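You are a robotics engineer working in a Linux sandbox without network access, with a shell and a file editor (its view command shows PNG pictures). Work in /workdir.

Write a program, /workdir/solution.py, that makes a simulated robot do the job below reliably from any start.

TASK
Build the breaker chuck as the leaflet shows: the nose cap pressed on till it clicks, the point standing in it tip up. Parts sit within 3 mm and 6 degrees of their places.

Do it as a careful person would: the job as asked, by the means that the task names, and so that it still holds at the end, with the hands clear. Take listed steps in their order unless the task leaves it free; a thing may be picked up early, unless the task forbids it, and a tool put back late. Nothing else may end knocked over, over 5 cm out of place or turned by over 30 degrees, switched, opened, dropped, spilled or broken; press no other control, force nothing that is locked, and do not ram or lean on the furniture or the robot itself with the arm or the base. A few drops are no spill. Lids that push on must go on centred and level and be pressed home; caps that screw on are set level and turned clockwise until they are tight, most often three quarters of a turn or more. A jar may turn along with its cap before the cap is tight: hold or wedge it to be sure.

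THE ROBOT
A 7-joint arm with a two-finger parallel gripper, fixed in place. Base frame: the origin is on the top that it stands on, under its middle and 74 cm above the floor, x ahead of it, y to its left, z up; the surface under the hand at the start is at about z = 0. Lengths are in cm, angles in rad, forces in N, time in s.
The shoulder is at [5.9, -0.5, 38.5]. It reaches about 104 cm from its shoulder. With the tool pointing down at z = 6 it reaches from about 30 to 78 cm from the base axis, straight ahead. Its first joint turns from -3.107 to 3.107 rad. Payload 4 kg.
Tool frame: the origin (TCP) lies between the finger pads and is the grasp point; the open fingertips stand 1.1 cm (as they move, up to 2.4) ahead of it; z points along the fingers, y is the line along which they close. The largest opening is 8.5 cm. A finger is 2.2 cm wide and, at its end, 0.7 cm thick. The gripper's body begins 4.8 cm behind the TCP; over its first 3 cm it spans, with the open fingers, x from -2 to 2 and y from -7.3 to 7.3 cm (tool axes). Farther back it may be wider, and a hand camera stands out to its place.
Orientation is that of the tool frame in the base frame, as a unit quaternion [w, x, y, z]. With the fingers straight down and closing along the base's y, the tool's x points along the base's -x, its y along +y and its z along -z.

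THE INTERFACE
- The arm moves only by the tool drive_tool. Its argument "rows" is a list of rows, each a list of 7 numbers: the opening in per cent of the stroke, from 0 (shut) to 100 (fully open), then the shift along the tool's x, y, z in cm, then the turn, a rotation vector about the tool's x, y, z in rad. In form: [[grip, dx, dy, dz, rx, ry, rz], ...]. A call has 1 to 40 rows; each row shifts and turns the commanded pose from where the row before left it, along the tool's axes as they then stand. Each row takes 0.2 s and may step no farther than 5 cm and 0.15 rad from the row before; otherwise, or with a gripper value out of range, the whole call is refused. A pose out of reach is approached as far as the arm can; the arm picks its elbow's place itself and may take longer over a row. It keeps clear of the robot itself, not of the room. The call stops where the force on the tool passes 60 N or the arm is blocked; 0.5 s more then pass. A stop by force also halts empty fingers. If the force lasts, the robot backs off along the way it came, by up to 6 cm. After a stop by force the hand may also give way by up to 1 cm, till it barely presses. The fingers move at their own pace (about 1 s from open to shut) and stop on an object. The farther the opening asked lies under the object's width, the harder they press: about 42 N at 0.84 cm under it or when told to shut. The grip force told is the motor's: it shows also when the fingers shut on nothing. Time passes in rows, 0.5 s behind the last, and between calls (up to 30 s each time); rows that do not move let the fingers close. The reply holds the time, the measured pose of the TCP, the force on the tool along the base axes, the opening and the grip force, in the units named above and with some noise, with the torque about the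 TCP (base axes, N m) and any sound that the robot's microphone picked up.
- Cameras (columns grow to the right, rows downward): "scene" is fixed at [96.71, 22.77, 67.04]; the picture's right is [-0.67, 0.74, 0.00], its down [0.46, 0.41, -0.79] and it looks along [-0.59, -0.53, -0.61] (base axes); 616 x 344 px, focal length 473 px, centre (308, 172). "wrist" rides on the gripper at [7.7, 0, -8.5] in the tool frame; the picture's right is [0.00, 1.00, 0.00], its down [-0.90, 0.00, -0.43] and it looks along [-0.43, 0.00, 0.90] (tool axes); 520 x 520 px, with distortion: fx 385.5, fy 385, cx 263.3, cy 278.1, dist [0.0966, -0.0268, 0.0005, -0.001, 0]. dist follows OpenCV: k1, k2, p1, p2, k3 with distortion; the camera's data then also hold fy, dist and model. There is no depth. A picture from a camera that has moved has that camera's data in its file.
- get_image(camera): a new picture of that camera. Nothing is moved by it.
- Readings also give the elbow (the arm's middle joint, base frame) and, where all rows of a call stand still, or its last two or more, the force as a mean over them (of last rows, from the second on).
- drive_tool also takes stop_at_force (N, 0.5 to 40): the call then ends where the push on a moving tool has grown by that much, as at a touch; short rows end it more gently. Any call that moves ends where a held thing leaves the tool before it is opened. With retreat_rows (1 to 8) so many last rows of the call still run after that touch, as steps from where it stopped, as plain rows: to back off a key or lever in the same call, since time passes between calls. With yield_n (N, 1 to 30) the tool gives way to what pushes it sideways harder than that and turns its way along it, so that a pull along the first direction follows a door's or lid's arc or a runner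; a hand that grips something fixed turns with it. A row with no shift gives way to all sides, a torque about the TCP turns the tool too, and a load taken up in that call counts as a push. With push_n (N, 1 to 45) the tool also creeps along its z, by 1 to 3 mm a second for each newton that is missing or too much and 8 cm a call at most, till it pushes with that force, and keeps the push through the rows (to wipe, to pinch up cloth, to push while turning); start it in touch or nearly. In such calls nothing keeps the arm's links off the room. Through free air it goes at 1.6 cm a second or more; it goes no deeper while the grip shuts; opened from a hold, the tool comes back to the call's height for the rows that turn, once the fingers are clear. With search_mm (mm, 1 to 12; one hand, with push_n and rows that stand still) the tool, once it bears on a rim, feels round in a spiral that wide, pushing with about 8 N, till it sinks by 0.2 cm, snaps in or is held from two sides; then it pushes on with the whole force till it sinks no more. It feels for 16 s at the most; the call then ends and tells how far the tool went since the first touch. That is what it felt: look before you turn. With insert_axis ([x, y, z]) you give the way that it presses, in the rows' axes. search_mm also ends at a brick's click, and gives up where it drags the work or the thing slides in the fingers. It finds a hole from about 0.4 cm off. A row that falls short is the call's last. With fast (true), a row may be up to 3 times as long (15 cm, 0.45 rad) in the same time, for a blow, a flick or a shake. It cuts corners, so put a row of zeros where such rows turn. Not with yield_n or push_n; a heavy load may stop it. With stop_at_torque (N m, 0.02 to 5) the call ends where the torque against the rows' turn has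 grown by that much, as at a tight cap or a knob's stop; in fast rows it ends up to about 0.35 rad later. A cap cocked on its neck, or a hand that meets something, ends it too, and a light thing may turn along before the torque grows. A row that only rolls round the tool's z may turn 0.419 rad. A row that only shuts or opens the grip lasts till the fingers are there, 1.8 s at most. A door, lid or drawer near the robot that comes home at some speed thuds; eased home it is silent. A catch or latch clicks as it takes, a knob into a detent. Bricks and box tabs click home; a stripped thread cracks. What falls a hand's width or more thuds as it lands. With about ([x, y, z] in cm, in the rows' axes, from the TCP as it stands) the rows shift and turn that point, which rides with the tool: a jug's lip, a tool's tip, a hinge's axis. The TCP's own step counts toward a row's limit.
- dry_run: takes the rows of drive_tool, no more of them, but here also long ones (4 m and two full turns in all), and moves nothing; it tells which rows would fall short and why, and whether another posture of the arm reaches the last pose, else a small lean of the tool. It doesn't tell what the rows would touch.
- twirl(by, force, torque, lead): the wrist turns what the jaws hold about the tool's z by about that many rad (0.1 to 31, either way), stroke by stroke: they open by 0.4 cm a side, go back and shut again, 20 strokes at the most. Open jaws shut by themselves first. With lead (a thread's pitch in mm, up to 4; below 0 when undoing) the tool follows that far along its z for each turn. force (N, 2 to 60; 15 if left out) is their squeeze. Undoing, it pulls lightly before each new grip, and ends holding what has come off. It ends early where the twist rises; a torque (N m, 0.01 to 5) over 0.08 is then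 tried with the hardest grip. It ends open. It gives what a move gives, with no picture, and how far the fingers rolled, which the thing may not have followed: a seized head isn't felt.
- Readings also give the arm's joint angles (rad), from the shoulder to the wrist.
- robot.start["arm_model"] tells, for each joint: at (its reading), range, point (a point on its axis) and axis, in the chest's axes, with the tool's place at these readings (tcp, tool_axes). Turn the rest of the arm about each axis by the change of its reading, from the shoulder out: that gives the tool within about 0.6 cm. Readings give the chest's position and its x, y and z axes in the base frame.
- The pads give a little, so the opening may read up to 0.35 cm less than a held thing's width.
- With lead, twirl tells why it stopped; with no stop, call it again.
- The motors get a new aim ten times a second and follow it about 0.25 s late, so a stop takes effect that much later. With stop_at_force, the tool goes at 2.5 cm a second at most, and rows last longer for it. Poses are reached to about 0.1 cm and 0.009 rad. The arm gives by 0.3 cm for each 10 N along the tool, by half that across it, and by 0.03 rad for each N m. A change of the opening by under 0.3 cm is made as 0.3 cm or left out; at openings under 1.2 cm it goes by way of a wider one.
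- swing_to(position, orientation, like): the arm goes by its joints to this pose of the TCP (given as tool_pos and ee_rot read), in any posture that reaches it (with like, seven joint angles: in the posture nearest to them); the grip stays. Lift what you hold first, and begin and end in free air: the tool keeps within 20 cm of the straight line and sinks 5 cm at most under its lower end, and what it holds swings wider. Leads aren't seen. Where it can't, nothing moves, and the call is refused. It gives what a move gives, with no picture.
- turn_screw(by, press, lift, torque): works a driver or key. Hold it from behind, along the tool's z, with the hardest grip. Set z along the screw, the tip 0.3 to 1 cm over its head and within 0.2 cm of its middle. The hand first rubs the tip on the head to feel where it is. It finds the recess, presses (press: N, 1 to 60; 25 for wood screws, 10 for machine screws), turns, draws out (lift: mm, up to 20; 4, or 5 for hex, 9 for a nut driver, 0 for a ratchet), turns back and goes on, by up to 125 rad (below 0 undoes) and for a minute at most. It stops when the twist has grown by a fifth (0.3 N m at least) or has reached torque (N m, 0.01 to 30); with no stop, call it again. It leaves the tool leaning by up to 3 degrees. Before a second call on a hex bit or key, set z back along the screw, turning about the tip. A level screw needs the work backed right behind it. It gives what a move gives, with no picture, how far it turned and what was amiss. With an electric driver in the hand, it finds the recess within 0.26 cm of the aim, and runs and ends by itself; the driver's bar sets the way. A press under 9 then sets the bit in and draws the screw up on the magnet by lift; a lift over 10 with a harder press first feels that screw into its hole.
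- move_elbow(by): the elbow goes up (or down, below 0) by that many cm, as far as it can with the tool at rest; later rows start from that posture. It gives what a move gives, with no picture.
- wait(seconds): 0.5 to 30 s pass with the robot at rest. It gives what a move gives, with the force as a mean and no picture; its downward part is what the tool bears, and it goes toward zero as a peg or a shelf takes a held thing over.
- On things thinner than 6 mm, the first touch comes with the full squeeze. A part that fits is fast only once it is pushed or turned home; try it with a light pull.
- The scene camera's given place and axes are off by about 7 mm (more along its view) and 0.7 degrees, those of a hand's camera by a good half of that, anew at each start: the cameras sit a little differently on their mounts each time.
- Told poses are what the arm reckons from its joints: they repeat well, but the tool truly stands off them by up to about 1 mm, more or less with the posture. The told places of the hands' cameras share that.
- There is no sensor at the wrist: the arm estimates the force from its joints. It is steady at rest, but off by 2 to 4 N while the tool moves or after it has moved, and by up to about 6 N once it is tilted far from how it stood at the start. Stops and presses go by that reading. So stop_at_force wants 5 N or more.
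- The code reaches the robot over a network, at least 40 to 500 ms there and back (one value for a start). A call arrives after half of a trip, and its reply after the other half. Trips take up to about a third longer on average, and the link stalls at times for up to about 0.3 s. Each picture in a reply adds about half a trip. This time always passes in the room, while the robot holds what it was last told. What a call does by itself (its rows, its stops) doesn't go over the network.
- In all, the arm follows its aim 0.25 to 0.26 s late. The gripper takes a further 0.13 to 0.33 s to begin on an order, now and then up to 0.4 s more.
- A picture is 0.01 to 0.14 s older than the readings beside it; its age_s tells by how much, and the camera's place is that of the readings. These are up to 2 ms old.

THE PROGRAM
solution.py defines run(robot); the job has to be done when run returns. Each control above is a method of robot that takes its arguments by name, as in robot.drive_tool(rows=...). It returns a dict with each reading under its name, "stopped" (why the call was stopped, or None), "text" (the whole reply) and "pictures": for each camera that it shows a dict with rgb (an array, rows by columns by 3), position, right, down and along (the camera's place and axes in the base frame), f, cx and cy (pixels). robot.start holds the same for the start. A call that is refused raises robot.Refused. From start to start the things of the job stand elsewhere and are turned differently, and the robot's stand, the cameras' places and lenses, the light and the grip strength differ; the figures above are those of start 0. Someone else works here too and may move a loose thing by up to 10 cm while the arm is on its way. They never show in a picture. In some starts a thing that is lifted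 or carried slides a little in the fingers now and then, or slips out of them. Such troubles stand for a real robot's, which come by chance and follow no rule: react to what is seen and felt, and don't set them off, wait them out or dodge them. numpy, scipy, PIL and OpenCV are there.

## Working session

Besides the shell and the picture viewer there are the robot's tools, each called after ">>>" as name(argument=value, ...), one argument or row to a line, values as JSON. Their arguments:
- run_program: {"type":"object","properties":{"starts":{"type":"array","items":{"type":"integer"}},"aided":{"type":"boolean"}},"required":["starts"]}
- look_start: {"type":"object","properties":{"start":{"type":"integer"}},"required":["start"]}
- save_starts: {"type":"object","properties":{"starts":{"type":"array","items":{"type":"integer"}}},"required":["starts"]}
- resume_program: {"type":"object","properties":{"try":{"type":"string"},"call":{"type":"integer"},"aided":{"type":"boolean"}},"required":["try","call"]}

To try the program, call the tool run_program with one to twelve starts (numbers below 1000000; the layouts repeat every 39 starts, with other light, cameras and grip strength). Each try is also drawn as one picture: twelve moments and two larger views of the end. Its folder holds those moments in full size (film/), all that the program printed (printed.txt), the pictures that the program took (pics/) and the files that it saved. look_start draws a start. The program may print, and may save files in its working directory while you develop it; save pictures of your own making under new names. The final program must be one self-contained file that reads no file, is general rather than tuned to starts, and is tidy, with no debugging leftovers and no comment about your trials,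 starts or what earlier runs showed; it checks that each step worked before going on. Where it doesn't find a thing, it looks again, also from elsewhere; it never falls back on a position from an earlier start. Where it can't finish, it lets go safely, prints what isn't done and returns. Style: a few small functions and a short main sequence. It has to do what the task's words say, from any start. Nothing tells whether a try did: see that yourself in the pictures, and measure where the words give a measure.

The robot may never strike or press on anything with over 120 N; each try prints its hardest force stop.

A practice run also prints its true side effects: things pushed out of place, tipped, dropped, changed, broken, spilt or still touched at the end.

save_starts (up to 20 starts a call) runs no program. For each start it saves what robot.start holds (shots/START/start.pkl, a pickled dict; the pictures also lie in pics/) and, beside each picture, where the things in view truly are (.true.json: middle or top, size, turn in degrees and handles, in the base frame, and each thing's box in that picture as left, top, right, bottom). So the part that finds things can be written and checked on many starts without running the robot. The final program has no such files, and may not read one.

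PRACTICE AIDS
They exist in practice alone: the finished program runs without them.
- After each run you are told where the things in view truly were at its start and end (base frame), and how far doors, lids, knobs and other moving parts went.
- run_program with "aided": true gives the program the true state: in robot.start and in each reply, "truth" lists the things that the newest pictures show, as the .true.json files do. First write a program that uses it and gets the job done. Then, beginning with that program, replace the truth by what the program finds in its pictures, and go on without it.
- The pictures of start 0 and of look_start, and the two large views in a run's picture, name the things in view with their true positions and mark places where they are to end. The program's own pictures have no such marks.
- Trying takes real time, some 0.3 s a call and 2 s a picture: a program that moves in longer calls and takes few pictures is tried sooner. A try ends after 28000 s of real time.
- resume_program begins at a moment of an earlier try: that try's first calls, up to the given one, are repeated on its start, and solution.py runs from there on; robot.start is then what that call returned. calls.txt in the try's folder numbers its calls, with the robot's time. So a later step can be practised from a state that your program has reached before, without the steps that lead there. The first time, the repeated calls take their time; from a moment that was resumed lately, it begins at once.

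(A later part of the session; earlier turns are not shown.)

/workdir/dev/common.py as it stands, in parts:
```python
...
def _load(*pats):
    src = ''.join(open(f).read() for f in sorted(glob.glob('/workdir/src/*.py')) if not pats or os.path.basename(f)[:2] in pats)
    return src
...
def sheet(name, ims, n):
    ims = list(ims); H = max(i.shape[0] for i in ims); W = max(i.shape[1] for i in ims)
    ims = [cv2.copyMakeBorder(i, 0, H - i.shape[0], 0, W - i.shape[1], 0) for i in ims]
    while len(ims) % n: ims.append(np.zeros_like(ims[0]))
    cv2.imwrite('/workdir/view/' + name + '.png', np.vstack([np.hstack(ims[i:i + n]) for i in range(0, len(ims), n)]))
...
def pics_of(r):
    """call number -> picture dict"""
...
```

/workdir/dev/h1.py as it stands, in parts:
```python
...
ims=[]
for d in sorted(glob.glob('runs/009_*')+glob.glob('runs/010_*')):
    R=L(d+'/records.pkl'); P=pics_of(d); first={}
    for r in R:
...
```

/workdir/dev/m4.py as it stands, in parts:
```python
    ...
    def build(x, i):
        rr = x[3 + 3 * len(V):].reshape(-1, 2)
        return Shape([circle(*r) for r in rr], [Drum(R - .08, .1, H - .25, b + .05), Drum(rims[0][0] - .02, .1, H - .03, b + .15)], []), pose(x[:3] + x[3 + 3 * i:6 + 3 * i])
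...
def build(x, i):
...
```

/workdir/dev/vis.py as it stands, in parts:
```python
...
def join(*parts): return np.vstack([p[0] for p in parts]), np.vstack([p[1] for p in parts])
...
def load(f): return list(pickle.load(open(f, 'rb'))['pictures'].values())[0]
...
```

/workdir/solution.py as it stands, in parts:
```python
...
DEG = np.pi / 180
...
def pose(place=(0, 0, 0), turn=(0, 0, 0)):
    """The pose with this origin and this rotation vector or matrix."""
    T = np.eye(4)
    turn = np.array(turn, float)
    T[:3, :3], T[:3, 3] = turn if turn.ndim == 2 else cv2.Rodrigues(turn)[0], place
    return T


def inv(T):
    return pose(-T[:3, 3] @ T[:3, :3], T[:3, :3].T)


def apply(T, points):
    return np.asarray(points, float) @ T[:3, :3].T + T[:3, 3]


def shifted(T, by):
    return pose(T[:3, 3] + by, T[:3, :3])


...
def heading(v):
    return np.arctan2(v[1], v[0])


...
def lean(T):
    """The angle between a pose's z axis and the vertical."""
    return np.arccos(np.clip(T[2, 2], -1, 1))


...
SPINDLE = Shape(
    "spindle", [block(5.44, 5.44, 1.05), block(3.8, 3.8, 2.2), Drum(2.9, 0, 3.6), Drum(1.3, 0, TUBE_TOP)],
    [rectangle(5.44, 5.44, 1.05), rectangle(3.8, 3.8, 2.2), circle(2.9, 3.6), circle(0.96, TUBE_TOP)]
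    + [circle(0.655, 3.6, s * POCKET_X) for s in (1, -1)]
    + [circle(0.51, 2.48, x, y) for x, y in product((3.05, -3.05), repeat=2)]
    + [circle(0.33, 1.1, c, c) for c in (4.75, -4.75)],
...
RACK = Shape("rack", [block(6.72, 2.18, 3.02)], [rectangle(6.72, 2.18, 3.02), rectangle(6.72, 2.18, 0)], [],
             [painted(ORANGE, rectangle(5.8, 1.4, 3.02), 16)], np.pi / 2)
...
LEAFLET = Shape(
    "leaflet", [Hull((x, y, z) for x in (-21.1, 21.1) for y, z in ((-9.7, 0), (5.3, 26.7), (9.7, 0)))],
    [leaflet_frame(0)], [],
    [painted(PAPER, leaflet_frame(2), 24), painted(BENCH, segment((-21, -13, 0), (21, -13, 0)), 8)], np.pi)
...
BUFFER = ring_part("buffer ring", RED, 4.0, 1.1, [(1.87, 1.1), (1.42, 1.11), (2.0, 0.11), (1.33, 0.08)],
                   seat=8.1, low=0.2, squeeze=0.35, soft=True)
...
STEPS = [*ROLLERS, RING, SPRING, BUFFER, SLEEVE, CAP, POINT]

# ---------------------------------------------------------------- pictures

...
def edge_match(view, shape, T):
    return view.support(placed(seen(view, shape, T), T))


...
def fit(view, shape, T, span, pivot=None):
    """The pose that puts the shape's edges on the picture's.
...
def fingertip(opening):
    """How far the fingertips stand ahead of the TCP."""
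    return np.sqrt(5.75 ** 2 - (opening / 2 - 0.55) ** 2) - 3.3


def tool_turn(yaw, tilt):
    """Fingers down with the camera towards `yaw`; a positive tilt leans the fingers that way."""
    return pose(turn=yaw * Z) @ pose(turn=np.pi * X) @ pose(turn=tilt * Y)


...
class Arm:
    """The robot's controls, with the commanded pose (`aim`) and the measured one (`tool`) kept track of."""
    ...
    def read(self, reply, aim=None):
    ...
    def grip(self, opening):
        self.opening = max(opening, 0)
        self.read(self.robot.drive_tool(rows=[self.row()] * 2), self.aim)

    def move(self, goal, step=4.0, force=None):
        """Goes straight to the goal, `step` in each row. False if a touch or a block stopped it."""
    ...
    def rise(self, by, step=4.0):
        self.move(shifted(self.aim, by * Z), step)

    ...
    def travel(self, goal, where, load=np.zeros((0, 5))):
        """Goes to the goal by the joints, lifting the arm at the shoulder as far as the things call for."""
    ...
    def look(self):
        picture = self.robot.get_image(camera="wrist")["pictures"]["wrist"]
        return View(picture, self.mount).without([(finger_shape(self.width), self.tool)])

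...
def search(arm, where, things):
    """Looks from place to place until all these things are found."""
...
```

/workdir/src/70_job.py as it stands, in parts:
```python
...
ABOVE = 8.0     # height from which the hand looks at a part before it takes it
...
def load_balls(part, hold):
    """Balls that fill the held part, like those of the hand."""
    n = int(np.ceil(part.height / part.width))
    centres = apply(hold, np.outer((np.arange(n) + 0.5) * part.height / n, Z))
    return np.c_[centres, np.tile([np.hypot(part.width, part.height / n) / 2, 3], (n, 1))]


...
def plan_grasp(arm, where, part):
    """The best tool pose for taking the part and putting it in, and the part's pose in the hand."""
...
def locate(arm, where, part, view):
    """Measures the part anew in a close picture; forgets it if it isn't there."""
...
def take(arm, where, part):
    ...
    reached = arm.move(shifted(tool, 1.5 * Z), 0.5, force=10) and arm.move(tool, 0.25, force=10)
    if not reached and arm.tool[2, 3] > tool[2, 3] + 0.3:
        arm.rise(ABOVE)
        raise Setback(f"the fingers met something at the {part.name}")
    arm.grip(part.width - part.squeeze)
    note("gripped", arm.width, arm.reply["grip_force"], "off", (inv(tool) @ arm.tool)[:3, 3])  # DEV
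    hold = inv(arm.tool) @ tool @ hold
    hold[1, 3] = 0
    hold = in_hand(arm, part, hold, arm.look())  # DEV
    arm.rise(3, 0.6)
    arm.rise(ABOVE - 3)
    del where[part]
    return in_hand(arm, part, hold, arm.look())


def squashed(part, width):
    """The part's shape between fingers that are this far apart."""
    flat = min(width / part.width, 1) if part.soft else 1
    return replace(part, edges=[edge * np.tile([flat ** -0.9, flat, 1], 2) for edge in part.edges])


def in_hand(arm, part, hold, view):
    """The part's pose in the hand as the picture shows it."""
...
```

View /workdir/view/a.png

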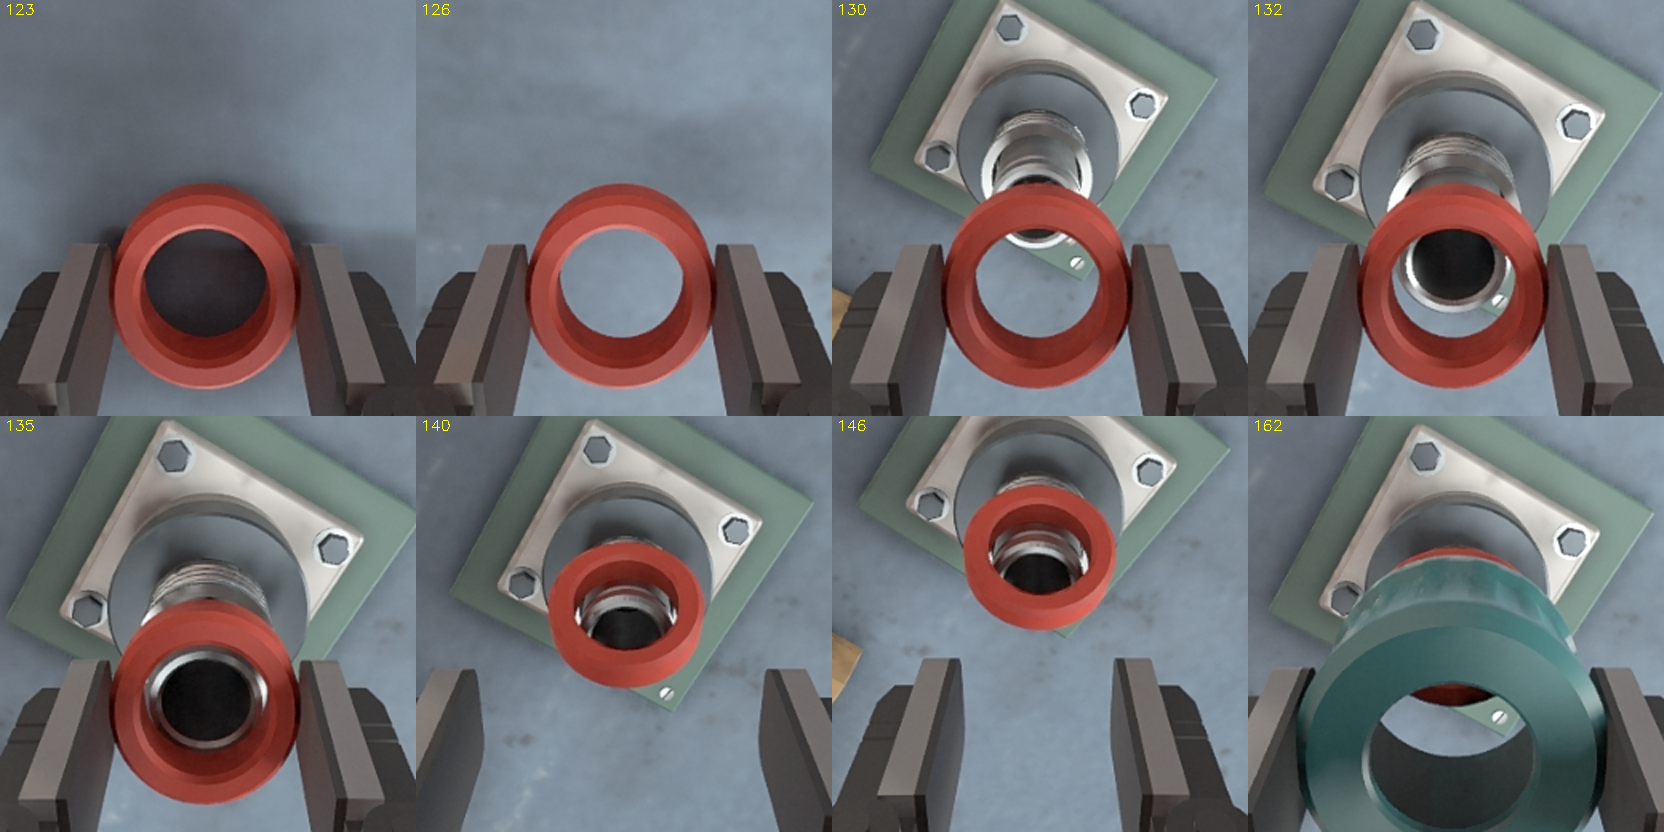

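```bash
cd /workdir && sed -i "s/glob.glob('runs\/009_\*')+//" dev/h1.py && python dev/h1.py; grep -E "buffer|cap|soft|press|HEARD" runs/009_start0/printed.txt | cut -c1-200 | tail -30;  grep -E "soft|press|HEARD|check|SETB" runs/010_start[45]/printed.txt | cut -c1-200
```

```text
runs/010_start2 123 buffer ring w 3.68 half squeeze -0.16 fit [-0.04  0.06 -0.01 -0.14] 0.86
runs/010_start4 124 buffer ring w 3.72 half squeeze -0.14 fit [ 0.04 -0.04 -0.03 -0.18] 0.79
runs/010_start5 120 buffer ring w 3.68 half squeeze -0.16 fit [-0.17 -0.17 -0.06  0.01] 0.07
runs/010_start5 184 nose cap w 3.6 half squeeze -0.1 fit [ 0.    0.07 -0.01 -0.11] 0.55
[0] spot buffer ring 0.72 [ 30.05 -37.62  -0.  ]
[0] spot nose cap 0.78 [ 30.14 -28.14   0.  ]
[121] plan buffer ring [ 30.05 -37.62  -0.  ] cost 0.47 tilt 0.0 yaw -60.0
[124] close buffer ring 0.88 [ 28.83 -37.76  -0.  ]
[124] plan buffer ring [ 28.83 -37.76  -0.  ] cost 0.55 tilt 0.0 yaw -60.0
[127] close buffer ring 0.88 [ 28.83 -37.75  -0.  ]
<run_path>.Setback: the buffer ring isn't in the hand
runs/010_start4/printed.txt:[40] check first locking roller [-0.03  0.03 -0.06] 2.57 0.34 0.44 TRUE [50.5, -8.2, 3.8] tilt 0 in tool [ 1.52  0.11 12.73]
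runs/010_start4/printed.txt:[63] check second locking roller [ 0.16 -0.18  0.1 ] 4.05 0.21 0.43 TRUE [47.3, -5.8, 3.8] tilt 0 in tool [ 1.34  0.06 12.77]
runs/010_start4/printed.txt:[88] check locking ring [ 0.01  0.05 -0.25] 0.74 0.62 0.66 TRUE [48.9, -7.0, 4.7] tilt 0 in tool [-2.12 -0.04 10.5 ]
runs/010_start4/printed.txt:[113] check coil spring [ 0.15 -0.02 -0.21] 3.29 0.82 0.93 TRUE [48.9, -7.1, 6.9] tilt 0 in tool [-4.73  0.07  7.98]
runs/010_start4/printed.txt:[127] SETBACK the buffer ring isn't in the hand
runs/010_start4/printed.txt:[148] soft [ 0.05  0.01 10.65] [-1.8 -0.1 -0.5]
runs/010_start4/printed.txt:[154] check buffer ring [-0.16 -0.25  0.19] 7.06 0.41 0.55 TRUE [49.3, -6.8, 11.0] tilt 37 in tool [-0.48  0.06  6.01]
runs/010_start4/printed.txt:[158] press 10.85 [-1.1 -0.2  1.1] 3.0 [] TRUE [49.3, -6.8, 11.0] tilt 37 in tool [0.6  0.04 3.32]
runs/010_start4/printed.txt:[160] check buffer ring [-0.02 -0.04 -0.  ] 5.59 0.41 0.41 TRUE [49.3, -6.8, 11.0] tilt 37 in tool [0.55 0.06 6.97]
runs/010_start4/printed.txt:[190] SETBACK the grip sleeve doesn't go in
runs/010_start5/printed.txt:[40] check first locking roller [0.   0.01 0.52] 6.69 0.18 0.3 TRUE [61.5, 29.9, 3.8] tilt 0 in tool [ 1.34  0.02 12.73]
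runs/010_start5/printed.txt:[64] check second locking roller [ 0.22 -0.06  0.15] 4.22 0.23 0.45 TRUE [57.6, 29.3, 3.8] tilt 0 in tool [ 1.27  0.04 12.77]
runs/010_start5/printed.txt:[87] check locking ring [ 0.04  0.06 -0.11] 0.43 0.53 0.58 TRUE [59.6, 29.7, 4.7] tilt 0 in tool [-1.99  0.01 10.51]
runs/010_start5/printed.txt:[112] check coil spring [-0.02  0.    0.04] 2.08 0.75 0.86 TRUE [59.4, 29.5, 6.9] tilt 0 in tool [-4.71  0.08  7.96]
runs/010_start5/printed.txt:[120] SETBACK the buffer ring isn't in the hand
runs/010_start5/printed.txt:[142] soft [-0.02 -0.04 10.61] [ 0.8 -1.3  1.3]
runs/010_start5/printed.txt:[148] check buffer ring [-0.    0.06  0.5 ] 9.29 0.34 0.47 TRUE [81.3, 48.6, 0.6] tilt 0 in tool [24.3  -8.41 21.26]
runs/010_start5/printed.txt:[152] press 7.05 [-0.3  0.  -1. ] 3.0 [] TRUE [81.3, 48.6, 0.6] tilt 0 in tool [28.41 -5.64  9.92]
runs/010_start5/printed.txt:[154] check buffer ring [-0.14 -0.27  0.03] 1.87 0.23 0.42 TRUE [81.3, 48.6, 0.6] tilt 0 in tool [28.37 -5.57 17.45]
runs/010_start5/printed.txt:[176] check grip sleeve [0.05 0.05 0.06] 0.43 0.67 0.67 TRUE [59.6, 29.6, 7.7] tilt 0 in tool [-1.23  0.02  7.75]
runs/010_start5/printed.txt:[194] soft [ 0.02 -0.01  9.91] [ 0.  -2.7  0.4]
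runs/010_start5/printed.txt:[200] check nose cap [0.06 0.07 0.09] 3.88 0.38 0.52 TRUE [59.6, 29.7, 11.1] tilt 15 in tool [-0.95  0.06  5.79]
runs/010_start5/printed.txt:[204] HEARD snap
runs/010_start5/printed.txt:[204] press 9.89 [-6.8 -4.9 18.3] 2.0 ['snap'] TRUE [59.5, 29.6, 10.8] tilt 0 in tool [0.01 0.1  3.22]
runs/010_start5/printed.txt:[206] check nose cap [-0.07 -0.08  0.17] 0.78 0.39 0.73 TRUE [59.5, 29.6, 10.8] tilt 0 in tool [0.08 0.07 7.74]
runs/010_start5/printed.txt:[228] check point [-0.03 -0.05  0.55] 3.02 0.56 0.64 TRUE [59.5, 29.6, 14.0] tilt 0 in tool [-2.44  0.04 13.19]
```

View /workdir/view/a.png

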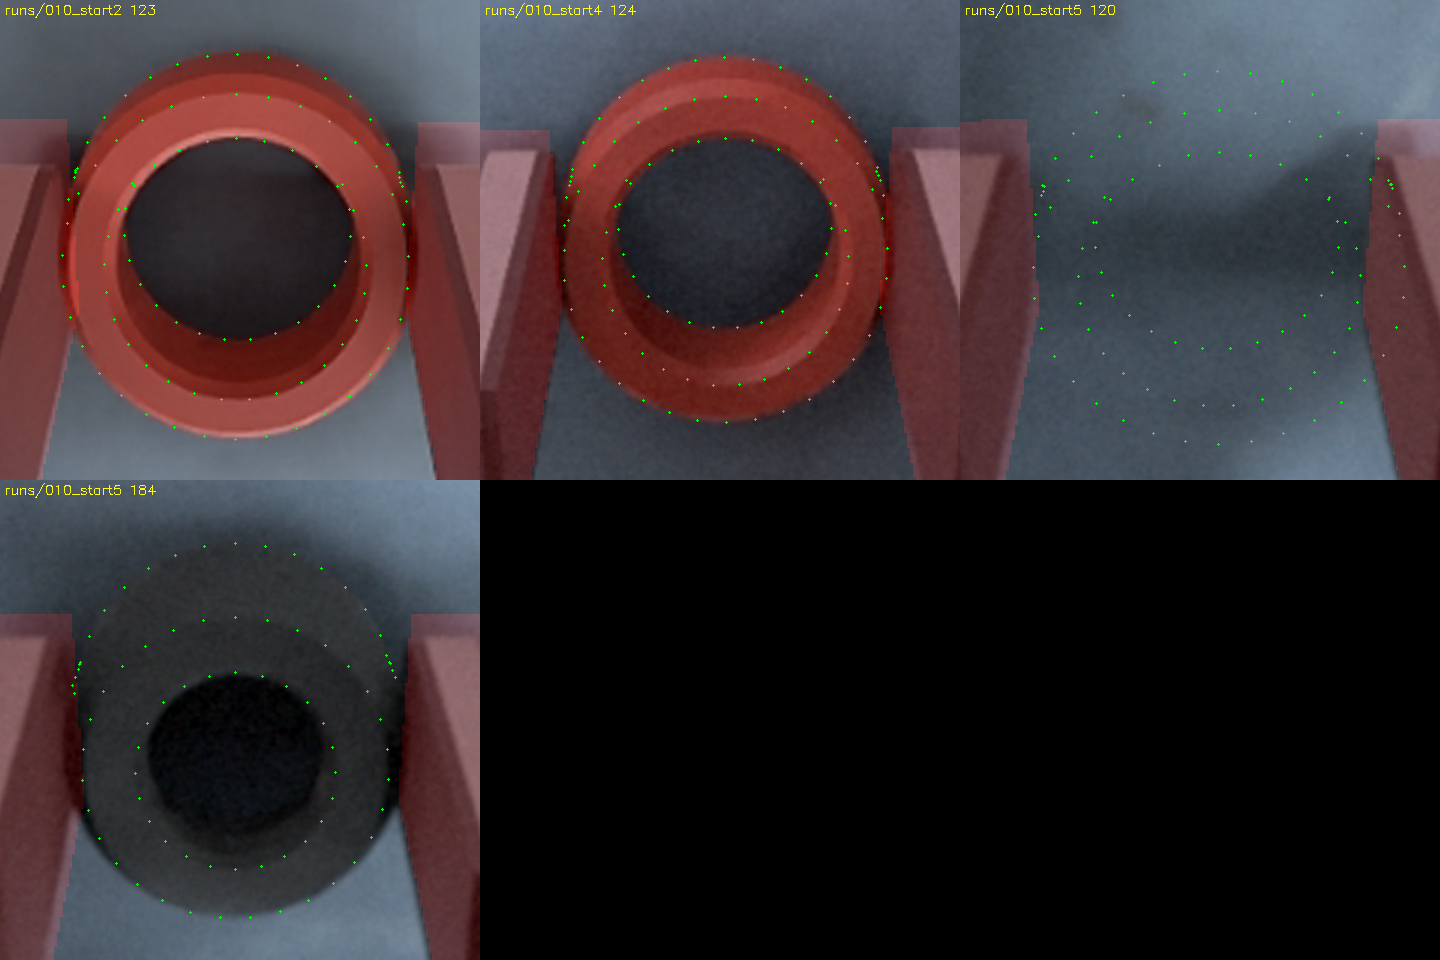

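```bash
cd /workdir && grep -E "^\[(11[2-9]|12[0-9]|13[0-9]|14[0-8])\]" runs/010_start5/printed.txt | cut -c1-220; echo; grep -E "^\[(11[3-9]|12[0-9]|13[0-9]|14[0-9])\]" runs/010_start4/printed.txt | cut -c1-220; python - <<'EOF'
import sys; sys.path.insert(0,'dev')
from common import *
for s in (4,5):
    P=pics_of(f'runs/010_start{s}'); print([c for c in P.calls if 110<c<150])
EOF
```

```text
[112] check coil spring [-0.02  0.    0.04] 2.08 0.75 0.86 TRUE [59.4, 29.5, 6.9] tilt 0 in tool [-4.71  0.08  7.96]
[112] plan buffer ring [63.82 41.08  0.  ] cost 0.21 tilt 12.0 yaw 30.0
[113] travel [63.61 40.96 10.64] cost 0.0 lifts 0.0 0.0 1 q [ 0.63  1.1   0.    1.02  0.03  0.81 -0.12]
[115] close buffer ring 0.78 [63.5  40.49  0.  ]
[119] gripped 3.68 0.1 off [-0.04  0.02  0.05]
[120] in hand [-0.08  0.   -0.  ] -0.0 [-0.18 -0.   -0.46] -1.24 [0.02 0.04] w 3.68 0.1 TRUE [72.7, 37.4, 0.6] tilt 0 in tool [6.14 7.25 3.33]
[120] SETBACK the buffer ring isn't in the hand
[121] spot buffer ring 0.92 [71.26 38.19  0.  ]
[121] plan buffer ring [71.26 38.19  0.  ] cost 0.19 tilt 12.0 yaw 30.0
[122] travel [71.05 38.07 10.64] cost 0.0 lifts 0.0 0.0 1 q [ 0.53  1.23  0.    0.71  0.    0.99 -0.01]
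[124] close buffer ring 0.85 [72.48 37.41  0.  ]
[124] plan buffer ring [72.48 37.41  0.  ] cost 0.19 tilt 12.0 yaw 30.0
[125] travel [72.27 37.29 10.64] cost 0.0 lifts 0.0 0.0 1 q [ 0.51  1.26  0.    0.66 -0.    1.02  0.02]
[127] close buffer ring 0.77 [72.48 37.4   0.  ]
[131] gripped 3.68 0.9 off [-0.03  0.02  0.01]
[132] in hand [-0.1  -0.04  0.  ] 0.01 [-0.39 -0.04  0.56] 2.7 [0.52 0.67] w 3.68 0.9 TRUE [72.6, 37.5, 0.6] tilt 0 in tool [ 0.   -0.04  2.07]
[135] in hand [ 0.08 -0.01 -0.  ] -0.08 [-0.3  -0.02  0.76] 1.27 [0.49 0.71] w 3.68 0.8 TRUE [72.6, 37.4, 8.3] tilt 0 in tool [0.   0.07 2.29]
[135] travel [59.43 29.59 18.56] cost 0.31 lifts 0.0 0.15 2 q [ 0.51  0.8   0.    1.41  0.03  0.75 -0.12]
[138] in hand [0.   0.   0.01] 0.09 [-0.09 -0.    0.15] 0.28 [0.61 0.62] w 3.68 0.5 TRUE [59.8, 29.7, 16.1] tilt 1 in tool [-0.07  0.07  2.48]
[140] in hand [-0.02 -0.02  0.01] 0.08 [-0.08 -0.02  0.07] 0.57 [0.65 0.66] w 3.68 0.3 TRUE [59.8, 29.7, 12.6] tilt 1 in tool [-0.05  0.04  2.48]
[140] spindle [-0.06  0.   -0.01] 0.69
[140] line up [-0.03 -0.    0.03] aim off [-0.02 -0.01 -0.02] [-0.17  0.14  0.08]
[142] soft [-0.02 -0.04 10.61] [ 0.8 -1.3  1.3]
[143] in hand [-0.03 -0.    0.02] 0.02 [-0.12 -0.    0.23] -0.6 [0.64 0.65] w 3.68 1.0 TRUE [59.8, 29.7, 11.7] tilt 1 in tool [0.   0.01 2.43]
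[148] check buffer ring [-0.    0.06  0.5 ] 9.29 0.34 0.47 TRUE [81.3, 48.6, 0.6] tilt 0 in tool [24.3  -8.41 21.26]

[113] check coil spring [ 0.15 -0.02 -0.21] 3.29 0.82 0.93 TRUE [48.9, -7.1, 6.9] tilt 0 in tool [-4.73  0.07  7.98]
[113] plan buffer ring [ 39.39 -19.45   0.  ] cost 0.68 tilt 12.0 yaw -150.0
[114] travel [ 39.6  -19.33  10.64] cost 0.0 lifts 0.0 0.0 4 q [-0.39  0.75  0.    1.94  0.3   0.6  -2.48]
[119] close buffer ring 0.58 [ 39.72 -19.88  -0.  ]
[123] gripped 3.72 1.5 off [-0.02 -0.01 -0.05]
[124] in hand [0.05 0.03 0.12] 0.18 [-0.4   0.03  0.48] 3.1 [0.55 0.75] w 3.72 1.5 TRUE [39.7, -19.9, 0.6] tilt 0 in tool [-0.16  0.01  2.11]
[127] in hand [-0. -0. -0.] 0.01 [ 0.61 -0.01  0.91] 10.0 [-0.01  0.11] w 3.69 0.0 TRUE [39.8, -19.9, 0.6] tilt 0 in tool [-1.9  -0.12  9.89]
[127] SETBACK the buffer ring isn't in the hand
[128] spot buffer ring 0.69 [ 39.15 -19.69   0.  ]
[128] plan buffer ring [ 39.15 -19.69   0.  ] cost 0.68 tilt 12.0 yaw -150.0
[129] travel [ 39.36 -19.57  10.64] cost 0.0 lifts 0.0 0.0 1 q [-0.4   0.75  0.    1.95  0.3   0.59 -2.48]
[131] close buffer ring 0.57 [ 39.81 -19.89  -0.  ]
[135] gripped 3.72 1.4 off [-0.05 -0.02 -0.02]
[136] in hand [0.05 0.11 0.12] 0.18 [-0.36  0.1   0.45] 3.28 [0.55 0.74] w 3.72 1.4 TRUE [39.8, -19.9, 0.6] tilt 0 in tool [-0.13  0.02  2.07]
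[139] in hand [ 0.11 -0.07  0.11] 0.1 [-0.18 -0.02  0.62] -1.25 [0.67 0.72] w 3.69 0.4 TRUE [39.8, -19.9, 8.2] tilt 0 in tool [-0.18  0.    2.54]
[139] travel [48.73 -7.04 18.36] cost 0.31 lifts 0.0 0.15 4 q [-0.23  0.53  0.    2.   -0.2   0.49  0.81]
[144] in hand [-0.09 -0.04 -0.  ] -0.04 [-0.31 -0.    0.25] -0.3 [0.64 0.73] w 3.69 0.9 TRUE [48.8, -7.0, 15.8] tilt 3 in tool [-0.23 -0.01  2.52]
[146] in hand [-0.13  0.03  0.01] 0.12 [-0.37  0.03  0.38] -0.68 [0.65 0.71] w 3.69 0.5 TRUE [48.9, -7.0, 12.4] tilt 3 in tool [-0.27 -0.06  2.47]
[146] spindle [-0.05 -0.01 -0.06] 0.79
[146] line up [ 0.06  0.12 -0.04] aim off [-0.01 -0.06  0.01] [ 0.07  0.02 -0.02]
[148] soft [ 0.05  0.01 10.65] [-1.8 -0.1 -0.5]
[149] in hand [-0.03  0.02  0.03] 0.13 [-0.2  -0.    0.19] 2.69 [0.68 0.72] w 3.69 0.9 TRUE [49.1, -6.9, 11.4] tilt 3 in tool [-0.22  0.01  2.49]
[113, 119, 124, 127, 128, 131, 136, 139, 144, 146, 149]
[112, 115, 120, 121, 124, 127, 132, 135, 138, 140, 143, 148]
```

```bash
cd /workdir && cat dev/e4.py | head -60; cat dev/e5.py | head -50; tail -60 runs/008_start0/printed.txt | cut -c1-200
```

```text
Z = np.array([0, 0, 1.])
def tip(w): return np.sqrt(5.75 ** 2 - (w / 2 - .55) ** 2) - 3.3
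def pct(w): return min(100, w / 8.5 * 100)
def truth(a, name):
    for t in a.r.get_image(camera='scene')['truth']:
        if name in t['name']: print('   truth', t['name'], t['centre'], t['tilt'])
def run(robot):
    a = Arm(robot); kin = Kin(robot.start)
    T = robot.start['truth']; S = np.array([50.51, -19.53, 0]); u = np.radians(-171); U = np.array([np.cos(u), np.sin(u), 0])
    rollers = sorted([np.array(t['centre']) * [1, 1, 0] for t in T if 'roller' in t['name']], key=lambda c: -c @ U)
    for i, c in enumerate(rollers):
        def pose(c, yaw):
            R = tool(yaw, np.radians(-15)); X = np.array([np.cos(yaw), np.sin(yaw), 0])
            return c + .4 * X + 3.8 * Z - tip(1.2) * R[:, 2], R
        p, R = pose(c, u); a.jaws(pct(3.2))
        swing(a, kin, p + 17 * Z, R); a.go((p + 3 * Z, R)); a.say('above'); a.snap(f'r{i}_above')
        a.go((p, R), step=.5, stop_at_force=8); a.say('at'); a.snap(f'r{i}_at')
        a.jaws(0); a.say('grip'); a.snap(f'r{i}_grip')
        a.go((p + 3 * Z, R), step=1); a.say('lift'); a.snap(f'r{i}_lift'); a.go((p + 14 * Z - 5 * R[:, 2], R)); a.snap(f'r{i}_high')
        yaw = u + np.pi * i; X = np.array([np.cos(yaw), np.sin(yaw), 0])
        p, R = pose(S + 2.03 * X, yaw)
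        swing(a, kin, p + 15 * Z + X, R); a.go((p + 3 * Z + X, R)); a.snap(f'r{i}_pre'); a.go((p + 1.9 * Z, R), step=.5); a.say('hover'); a.snap(f'r{i}_hover')
        a.go((p - .1 * Z, R), step=.2, stop_at_force=7); a.say(f'in {p}'); a.snap(f'r{i}_in')
        a.jaws(pct(3)); a.go((a.ap + 3 * Z + X, R)); a.snap(f'r{i}_out'); a.go((a.ap + 12 * Z, R)); truth(a, 'roller')
    for name, w, h, seat, low, yaw in (('locking ring', 6, 2.1, 3.4, .9, 0), ('spring', 3.6, 2.4, 5.5, .7, -60), ('buffer', 4, 1.1, 7.9, .2, -60), ('sleeve', 5.4, 4, 5.5, 2, -20), ('cap', 3.8, 1.7, 9.5, .4, -50)):
        c = [np.array(t['centre']) * [1, 1, 0] for t in T if name in t['name']][0]; n = name.split()[-1]
        R = tool(np.radians(yaw)); p = c + (low + tip(w)) * Z; a.jaws(pct(w + 2.5))
        swing(a, kin, p + 20 * Z, R); a.go((p + 7 * Z, R)); a.snap(f'{n}_above')
        a.go((p + 2 * Z, R)); a.go((p, R), step=.5, stop_at_force=8); a.say(n + ' at'); a.snap(f'{n}_at')
        for under in (.0, .2, .5, 1.):
            a.jaws(pct(w - under), 3); a.say(f'grip {under}')
        a.snap(f'{n}_grip')
        a.go((p + 3 * Z, R), step=1); a.go((p + 17 * Z, R)); a.say('lift'); a.snap(f'{n}_lift')
        R = tool(np.radians(-36)); p = S + (low + tip(w)) * Z
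        swing(a, kin, p + 17 * Z, R); a.snap(f'{n}_pre'); a.go((p + 11.6 * Z, R)); a.say('hover'); a.snap(f'{n}_hover')
        a.go((p + (seat - .2) * Z, R), step=.3, stop_at_force=8); a.say(f'in {p + seat * Z}'); a.snap(f'{n}_in')
        if n == 'cap':
            a.go((a.ap - 1.5 * Z, R), step=.1, stop_at_force=25); a.say('press'); print(a.o['text']); a.snap('cap_press')
        a.jaws(pct(w + 1.5)); a.go((a.ap + 9 * Z, R)); a.snap(f'{n}_out'); a.go((a.ap + 8 * Z, R)); truth(a, name)
    c = [np.array(t['centre']) * [1, 1, 0] for t in T if 'point' in t['name']][0]
    R = tool(np.radians(-81)); p = c + 12.2 * Z; a.jaws(pct(4.5))
    swing(a, kin, p + 10 * Z, R); a.snap('point_above'); a.go((p, R), step=.5, stop_at_force=8); a.say('point at'); a.snap('point_at')
    a.jaws(0); a.say('grip'); a.go((p + 4 * Z, R), step=1); a.go((p + 14 * Z, R)); a.snap('point_lift')
    p = S + 11.8 * Z; a.go((p + 14 * Z, R)); a.snap('point_pre'); a.go((p + 12 * Z, R)); a.say('hover'); a.snap('point_hover')
    a.go((p + 1 * Z, R), step=.3, stop_at_force=8); a.say('in'); a.snap('point_in')
    a.jaws(pct(4.5)); a.go((a.ap + 10 * Z, R)); a.snap('point_out'); truth(a, '')
Z = np.array([0, 0, 1.])
def tip(w): return np.sqrt(5.75 ** 2 - (w / 2 - .55) ** 2) - 3.3
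def pct(w): return min(100, w / 8.5 * 100)
def truth(a, name):
    for t in a.r.get_image(camera='scene')['truth']:
        if name in t['name']: print('   truth', t['name'], t['centre'], t['tilt'], t['foot_top_z'])
def run(robot):
    a = Arm(robot); kin = Kin(pickle.loads(START)); S = np.array([50.51, -19.53, 0])
    for name, c, w, g, h, seat, low, yaw in (('buffer', [28.8, -37.9, 0], 4, 3.88, 1.1, 8.1, .2, -60), ('sleeve', [27.1, -14.5, 0], 5.4, 4.4, 4, 5.7, 2, -20), ('cap', [29.3, -28.2, 0], 3.8, 3.65, 1.7, 9.7, .4, -50)):
        n = name; c = np.array(c)
        R = tool(np.radians(yaw)); p = c + (low + tip(w)) * Z; a.jaws(pct(w + 2.5))
        swing(a, kin, p + 20 * Z, R); a.go((p + 7 * Z, R)); a.snap(f'{n}_above')
        a.go((p + 2 * Z, R)); a.go((p, R), step=.5, stop_at_force=8); a.say(n + ' at')
        a.jaws(pct(g), 3); a.say(f'grip')
        a.snap(f'{n}_grip')
        a.go((p + 3 * Z, R), step=1); a.go((p + 17 * Z, R)); a.say('lift'); a.snap(f'{n}_lift')
        R = tool(np.radians(-36)); p = S + (low + tip(w)) * Z
        swing(a, kin, p + 17 * Z, R); a.snap(f'{n}_pre'); a.go((p + 11.8 * Z, R)); a.say('hover'); a.snap(f'{n}_hover')
        a.go((p + (seat - .1) * Z, R), step=.15, stop_at_force=6); a.say(f'in {p + seat * Z}'); a.snap(f'{n}_in')
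        a.jaws(pct(w + 1.5)); a.go((a.ap + 5 * Z, R)); a.snap(f'{n}_out'); truth(a, name)
        if n == 'cap':
            a.jaws(pct(2)); p = S + (11.4 + tip(2)) * Z; a.go((p + 1.7 * Z, R)); a.snap('cap_prepress')
            a.go((p - .8 * Z, R), step=.1, stop_at_force=6); a.say(f'touch {p}'); truth(a, name)
            for i in range(9):
                a.go((a.ap - .2 * Z, R), step=.1); a.say('press'); truth(a, name)
                if a.o['ft_force'][2] > 35: break
            a.snap('cap_press'); a.go((a.ap + 5 * Z, R)); a.snap('cap_done'); truth(a, name)
        a.go((a.ap + 8 * Z, R))
    c = np.array([74.2, -19.9, 0])
    R = tool(np.radians(-81)); p = c + 12.2 * Z; a.jaws(pct(4.5))
    swing(a, kin, p + 10 * Z, R); a.snap('point_above'); a.go((p, R), step=.5, stop_at_force=8); a.say('point at'); a.snap('point_at')
    a.jaws(0); a.say('grip'); a.go((p + 4 * Z, R), step=1); a.go((p + 14 * Z, R)); a.snap('point_lift'); truth(a, 'point')
    p = S + 11.8 * Z; a.go((p + 14 * Z, R)); a.snap('point_pre'); a.go((p + 12 * Z, R)); a.say('hover'); a.snap('point_hover'); truth(a, 'point')
    a.go((p + 1 * Z, R), step=.2, stop_at_force=8); a.say('in'); a.snap('point_in')
    a.jaws(pct(4.5)); a.go((a.ap + 10 * Z, R)); a.snap('point_out'); truth(a, '')
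buffer at 129.1 [28.76, -37.83, 2.42] F [0.8, 0.6, 1.4] w 6.55 0.0  {}
grip 130.9 [28.77, -37.83, 2.45] F [-0.1, 0.8, 0.8] w 3.91 1.5  {}
lift 134.2 [28.81, -37.94, 19.53] F [-0.2, 0.1, 1.4] w 3.91 1.6  {}
hover 138.0 [50.57, -19.55, 14.26] F [1.4, 0.8, 0.3] w 3.91 2.1  {}
in [ 50.51      -19.53       10.5641711] 141.2 [50.5, -19.6, 12.99] F [0.9, 0.8, 0.5] w 3.91 2.1 stopped in row 12: the force o {}
   truth buffer ring [50.5, -19.6, 10.8] 14 [9.5, 12.0]
sleeve at 153.4 [27.11, -14.51, 3.97] F [0.5, 0.6, 1.8] w 7.91 0.1  {}
grip 155.4 [27.11, -14.51, 3.99] F [0.1, 0.6, 2.5] w 5.31 33.5  {}
lift 158.7 [27.04, -14.48, 21.01] F [0.5, 1.0, 0.9] w 5.31 34.2  {}
hover 162.8 [50.54, -19.55, 15.81] F [-0.1, 0.8, 0.6] w 5.31 34.5  {}
in [ 50.51       -19.53         9.73291665] 172.6 [50.54, -19.54, 9.73] F [-0.3, 1.5, 5.5] w 5.31 34.2  {}
   truth grip sleeve [50.5, -19.5, 7.7] 0 [5.7, 9.7]
cap at 184.6 [29.33, -28.18, 2.64] F [0.5, 1.3, 0.2] w 6.33 0.0  {}
grip 186.5 [29.31, -28.19, 2.66] F [0.5, 1.3, 1.3] w 3.68 1.4  {}
lift 189.7 [29.27, -28.16, 19.73] F [-0.1, 1.3, 1.1] w 3.68 1.4  {}
hover 193.3 [50.54, -19.5, 14.43] F [-0.1, -0.1, 0.4] w 3.73 2.4  {}
in [ 50.51       -19.53        12.38927544] 197.5 [50.49, -19.6, 12.56] F [1.5, 1.1, 0.6] w 3.8 5.7 stopped in row 15: the force o {}
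   truth rubber nose cap [50.5, -19.6, 10.8] 0 [9.9, 11.6]
touch [ 50.51       -19.53        13.83236426] 207.7 [50.58, -19.46, 14.05] F [0.1, 1.3, 1.9] w 1.96 0.0 stopped in row 19: the force o {}
   truth rubber nose cap [50.5, -19.6, 10.8] 0 [9.9, 11.6]
press 208.9 [50.57, -19.5, 14.04] F [-0.6, 1.1, 5.2] w 1.96 0.4  {}
   truth rubber nose cap [50.5, -19.6, 10.8] 0 [9.9, 11.6]
press 210.2 [50.57, -19.51, 14.03] F [-1.5, 2.0, 9.4] w 1.96 0.0  {}
   truth rubber nose cap [50.5, -19.6, 10.8] 0 [9.9, 11.6]
press 211.4 [50.56, -19.54, 13.96] F [-1.1, 3.2, 5.2] w 1.96 0.3  {'heard': 'snap'}
   truth rubber nose cap [50.5, -19.6, 10.7] 0 [9.8, 11.5]
press 212.7 [50.55, -19.52, 13.93] F [-2.4, 2.6, 14.3] w 1.96 0.8  {}
   truth rubber nose cap [50.5, -19.6, 10.7] 0 [9.8, 11.5]
press 213.9 [50.57, -19.53, 13.93] F [-4.1, 3.4, 20.0] w 2.0 1.5  {}
   truth rubber nose cap [50.5, -19.6, 10.7] 0 [9.8, 11.5]
press 215.2 [50.57, -19.53, 13.93] F [-5.1, 3.9, 23.7] w 2.0 1.4  {}
   truth rubber nose cap [50.5, -19.6, 10.7] 0 [9.8, 11.5]
press 216.4 [50.57, -19.52, 13.93] F [-6.5, 4.4, 27.6] w 2.0 1.2  {}
   truth rubber nose cap [50.5, -19.6, 10.7] 0 [9.8, 11.5]
press 217.7 [50.58, -19.52, 13.93] F [-7.7, 4.9, 31.5] w 2.0 1.7  {}
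   truth rubber nose cap [50.5, -19.6, 10.7] 0 [9.8, 11.5]
press 218.9 [50.6, -19.51, 13.92] F [-8.5, 4.6, 35.2] w 2.05 3.1  {}
   truth rubber nose cap [50.5, -19.6, 10.7] 0 [9.8, 11.5]
   truth rubber nose cap [50.5, -19.6, 10.7] 0 [9.8, 11.5]
point at 232.4 [74.17, -19.87, 12.12] F [0.1, 0.7, 0.7] w 4.55 0.0  {}
grip 234.4 [74.19, -19.87, 12.2] F [0.3, 0.9, 1.0] w 1.79 41.5  {}
   truth short breaker point [74.2, -19.9, 22.5] 0 [14.4, 30.5]
hover 243.1 [50.55, -19.55, 23.81] F [0.7, 0.4, -1.4] w 1.79 42.0  {}
   truth short breaker point [50.6, -19.6, 20.0] 0 [12.0, 28.0]
in 250.9 [50.55, -19.58, 17.8] F [0.7, 1.2, -0.9] w 1.79 41.1 stopped in row 33: the force o {}
   truth locking ring [50.5, -19.6, 4.7] 0 [3.6, 5.7]
   truth grip sleeve [50.5, -19.5, 7.7] 0 [5.7, 9.7]
   truth short breaker point [50.5, -19.6, 14.0] 0 [6.0, 22.0]
   truth rubber nose cap [50.5, -19.6, 10.7] 0 [9.8, 11.5]
   truth chuck leaflet [55.5, -51.1, 13.3] 0 [0.0, 26.5]
```

```bash
cd /workdir && cat > dev/devtail.py <<'EOF'


np.set_printoptions(precision=2, suppress=True, linewidth=250)
_N = [0]; _LOG = []; ECHO = False
def note(*a, level=0):
    s = ' '.join(str(round(float(x), 2) if isinstance(x, (float, np.floating)) else np.array(x) if isinstance(x, list) and x and isinstance(x[0], (float, np.floating)) else x) for x in a)
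    if level <= 1: _LOG.append(f'[{_N[0]}] {s}')
    if level < 0 or ECHO and level < 1: print(f'[{_N[0]}] {s}', flush=True)
_T = [[]]; _R = []
def record(kind, **kw): _R.append(dict(kind=kind, n=_N[0], truth=_T[0], **kw))
def state(arm, where, label):
    record('state', label=label, where={k.name: v.copy() for k, v in where.items()}, mount=arm.mount, opening=arm.opening, aim=arm.aim, tool=arm.tool, width=arm.width, reply={k: v for k, v in arm.reply.items() if k not in ('pictures', 'truth')})
def truth(arm, part):
    key = {'point': 'breaker point'}.get(part.name, ' '.join(part.name.split()[-2:]))
    ts = [t for t in _T[0] if key in t['name']]
    if not ts: return ''
    t = min(ts, key=lambda t: np.linalg.norm(np.array(t['centre']) - arm.tool[:3, 3]))
    return f"TRUE {t['centre']} tilt {t['tilt']} in tool {apply(inv(arm.tool), t['centre'])}"
class _Spy:
    def __init__(s, r): s.r = r; s.start = r.start; s.Refused = r.Refused
    def __getattr__(s, k):
        def f(**kw):
            o = getattr(s.r, k)(**kw); _N[0] += 1
            if 'truth' in o: _T[0] = o['truth']
            if o.get('heard'): note('HEARD', o['heard'])
            if o.get('stopped'): note('STOP', o['stopped'][:110], level=1)
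            return o
        return f
def resumed(robot):
    import pickle
    start, st = pickle.loads(RESUME)
    _N[0] = st['n']; robot.start = start
    arm = Arm(robot); arm.mount, arm.opening = st['mount'], st.get('opening', st['width'])
    arm.read(st['reply'], st['aim']) if 'reply' in st else arm.read(robot.wait(seconds=.5))
    things = {t.name: t for t in [SPINDLE, RACK, LEAFLET, *STEPS]}
    return arm, {things[k]: v for k, v in st['where'].items()}, st
#EXPERIMENT
_run = run
def run(robot):
    import traceback, time, pickle
    t = time.process_time()
    try: _run(_Spy(robot))
    except Exception: note(traceback.format_exc(), level=-1)
    pickle.dump(_R, open('records.pkl', 'wb')); open('log.txt', 'w').write('\n'.join(_LOG) + '\n')
    print('calls', _N[0], 'cpu', round(time.process_time() - t))
EOF
cat > dev/build.py <<'EOF'
"""build.py [final] | build.py EXPERIMENT.py RUN_DIR CALL"""
import glob, sys, pickle, re
src = ''.join(open(f).read() for f in sorted(glob.glob('/workdir/src/*.py')))
if 'final' in sys.argv: src = ''.join(l for l in src.splitlines(True) if '# DEV' not in l)
else:
    tail = open('/workdir/dev/devtail.py').read()
    if len(sys.argv) > 1:
        exp = open(sys.argv[1]).read()
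        if len(sys.argv) > 2:
            d, n = sys.argv[2], int(sys.argv[3]); s = int(re.search(r'start(\d+)', d).group(1))
            start = {k: v for k, v in pickle.load(open(f'/workdir/shots/{s}/start.pkl', 'rb')).items() if k != 'pictures'}
            st = [r for r in pickle.load(open(d + '/records.pkl', 'rb')) if r['n'] == n and 'where' in r][0]
            exp = f'RESUME = {pickle.dumps((start, st))!r}\n' + exp
        tail = tail.replace('#EXPERIMENT', exp)
    src += tail
open('/workdir/solution.py', 'w').write(src); compile(src, 'solution.py', 'exec'); print(len(src.splitlines()), 'lines')
EOF
python - <<'EOF'
import re
p='/workdir/src/70_job.py'; s=open(p).read()
s=s.replace("np.tile([flat ** -0.9, flat, 1], 2)","np.tile([1, flat, 1], 2)")
s=s.replace("    hold = in_hand(arm, part, hold, arm.look())  # DEV\n    arm.rise(3","    arm.rise(3")
open(p,'w').write(s)
EOF
cat > dev/x1.py <<'EOF'
ECHO = True
def tr(arm, part, label):
    arm.look(); note(label, 'w', arm.width, arm.reply['grip_force'], 'F', arm.force, truth(arm, part))
def run(robot):
    arm, where, st = resumed(robot); part = BUFFER
    note([(t['name'], t['centre']) for t in st['truth'] if 'spindle' in t['name']], where[SPINDLE][:3, 3])
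    tool, hold = plan_grasp(arm, where, part)
    arm.travel(shifted(tool, ABOVE * Z), where); locate(arm, where, part, arm.look())
    yaw = heading(where[part][:3, 3]); W = 1.25; low = .5
    G = lambda a: pose((low + fingertip(W)) * Z) @ tool_turn(a, 0) @ pose([0, 2 - W / 2, 0])
    tool = where[part] @ G(yaw - heading(where[part][:3, 0])); hold = inv(G(0))
    arm.grip(W + .9); arm.travel(shifted(tool, 5 * Z), where); tr(arm, part, 'above')
    arm.move(shifted(tool, 1 * Z), .5); arm.move(tool, .2, force=7); tr(arm, part, 'at')
    for w in (1.5, 1.1, .4):
        arm.grip(w); tr(arm, part, f'grip {w}')
    arm.rise(3, .6); arm.rise(5); tr(arm, part, 'lifted'); del where[part]
    seat = where[SPINDLE] @ pose(part.seat * Z, (heading(where[SPINDLE][:3, 3]) - heading(where[SPINDLE][:3, 0])) * Z)
    arm.travel(shifted(seat @ inv(hold), 7 * Z), where, load_balls(part, hold))
    arm.move(shifted(seat @ inv(hold), 3.5 * Z)); view = arm.look()
    T = fit(view, part, arm.tool @ hold, [.2, .3, .1, .05, .05, 0]); note('fit', (inv(hold) @ inv(arm.tool) @ T)[:3, 3], lean(T) / DEG, edge_match(view, part, T), truth(arm, part))
    hold = inv(arm.tool) @ T
    tool = seat @ inv(hold)
    arm.move(shifted(tool, 3.3 * Z), .2); tr(arm, part, 'hover')
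    arm.move(shifted(tool, 2.0 * Z), .1, force=6); tr(arm, part, f'in {arm.tool[2, 3] - tool[2, 3] + part.seat:.2f}')
    arm.grip(W + .6); tr(arm, part, 'open'); arm.rise(4); tr(arm, part, 'out')
EOF
python dev/build.py dev/x1.py runs/010_start2 112
```

```text
1128 lines
```

>>> resume_program(
  try="010_start2",
  call=112,
  aided=true,
)

```text
start 2: the program ran to its end; ended at 285 s after 34 calls; force stops 0; side effects: none; picture: runs/011_start2/film.png
truly, at the start (base frame, cm): locking roller middle [25.3, 35.6, 3.4], turned 9.0 degrees; locking roller middle [29.5, 36.3, 3.4], turned 9.0 degrees; locking ring middle [53.7, 42.7, 1.1], turned 55.0 degrees; coil spring middle [41.1, 47.7, 1.2], turned -110.0 degrees; buffer ring middle [31.3, 18.8, 0.6], turned 144.0 degrees; grip sleeve middle [57.9, 23.2, 2.0], turned 80.0 degrees; short breaker point middle [20.8, 34.9, 8.4], turned 9.0 degrees; rubber nose cap middle [63.2, 36.8, 0.9], turned 131.0 degrees
truly, at the end (base frame, cm): locking ring middle [44.6, 34.6, 4.7], turned 34.0 degrees; coil spring middle [44.5, 34.6, 6.9], turned -145.0 degrees; buffer ring middle [44.5, 34.6, 8.7], turned 146.0 degrees; grip sleeve middle [57.9, 23.2, 2.0], turned 80.0 degrees; short breaker point middle [20.8, 34.9, 8.4], turned 9.0 degrees; rubber nose cap middle [63.2, 36.8, 0.9], turned 131.0 degrees; chuck leaflet middle [46.9, 63.7, 13.3], turned -5.0 degrees
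[113] [] [44.46 34.46  0.  ]
[113] plan buffer ring [30.67 18.28  0.  ] cost 2.14 tilt 12.0 yaw 105.0
[113] travel [30.73 18.05 10.64] cost 0.0 lifts 0.0 0.0 4 q [ 0.42  0.64  0.    2.38 -1.19  0.22  2.59]
[118] close buffer ring 0.84 [31.29 18.61  0.  ]
[119] travel [31.99 17.43  7.95] cost 0.0 lifts 0.0 0.0 2 q [ 0.59  0.72  0.    2.31  0.    0.11 -0.05]
[122] above w 2.16 0.1 F [-0.2  1.1  0.3] TRUE [31.3, 18.8, 0.6] tilt 0 in tool [ 0.13 -1.59  7.31]
[125] at w 2.16 0.1 F [0.  0.7 0.2] TRUE [31.3, 18.8, 0.6] tilt 0 in tool [ 0.1  -1.54  2.35]
[127] grip 1.5 w 1.44 0.0 F [0.3  0.41 0.49] TRUE [31.3, 18.8, 0.6] tilt 0 in tool [ 0.09 -1.54  2.38]
[129] grip 1.1 w 1.12 1.7 F [0.29 0.09 0.61] TRUE [31.3, 18.7, 0.7] tilt 3 in tool [ 0.04 -1.46  2.27]
[131] grip 0.4 w 1.08 24.8 F [ 0.19 -0.09  0.45] TRUE [31.3, 18.7, 0.7] tilt 3 in tool [ 0.04 -1.48  2.27]
[134] lifted w 1.08 24.7 F [-0.8  1.  -0.7] TRUE [31.4, 18.7, 8.6] tilt 3 in tool [ 0.05 -1.35  2.42]
[134] travel [45.3  33.37 18.05] cost 0.31 lifts 0.0 0.15 2 q [ 0.7   0.73  0.    1.57 -0.    0.85 -0.04]
[138] fit [-0.15 -0.03  0.02] 2.33 0.75 TRUE [44.5, 34.6, 12.2] tilt 3 in tool [ 0.13 -1.45  2.37]
[140] hover w 1.08 25.1 F [1.3 0.1 0.6] TRUE [44.7, 34.7, 12.1] tilt 1 in tool [ 0.12 -1.4   2.2 ]
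[142] in 10.77 w 1.08 25.8 F [-0.2 -0.6  1.4] TRUE [44.5, 34.7, 11.4] tilt 1 in tool [ 0.05 -1.52  2.28]
[144] open w 1.89 0.0 F [ 0.21 -1.    0.19] TRUE [44.5, 34.6, 8.7] tilt 0 in tool [ 0.04 -1.51  4.99]
[146] out w 1.89 0.1 F [-0.1  1.4 -0.2] TRUE [44.5, 34.6, 8.7] tilt 0 in tool [ 0.1  -1.57  9.  ]
calls 146 cpu 2
```

```bash
cd /workdir && cat runs/011_start2/calls.txt | tail -14 | cut -c1-200; ls runs/011_start2/pics | head -30; python - <<'EOF'
import sys,glob; sys.path.insert(0,'dev')
from common import *
fs=sorted(glob.glob('runs/011_start2/pics/*wrist.png'))
ims=[cv2.resize(cv2.imread(f)[170:430,80:360],None,fx=1.4,fy=1.4,interpolation=cv2.INTER_CUBIC) for f in fs[-10:]]
sheet('a',ims,4)
EOF
```

```text
133 269.5 s drive_tool
134 269.7 s get_image
135 272.9 s swing_to
136 274.2 s swing_to
137 275.2 s drive_tool
138 275.4 s get_image
139 277.1 s drive_tool
140 277.3 s get_image
141 280.4 s drive_tool
142 280.6 s get_image
143 282.5 s drive_tool
144 282.8 s get_image
145 284.1 s drive_tool
146 284.3 s get_image
139_wrist.json
139_wrist.png
146_wrist.json
146_wrist.png
151_wrist.json
151_wrist.png
154_wrist.json
154_wrist.png
156_wrist.json
156_wrist.png
158_wrist.json
158_wrist.png
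161_wrist.json
161_wrist.png
164_wrist.json
164_wrist.png
168_wrist.json
168_wrist.png
170_wrist.json
170_wrist.png
173_wrist.json
173_wrist.png
175_wrist.json
175_wrist.png
177_wrist.json
177_wrist.png
```

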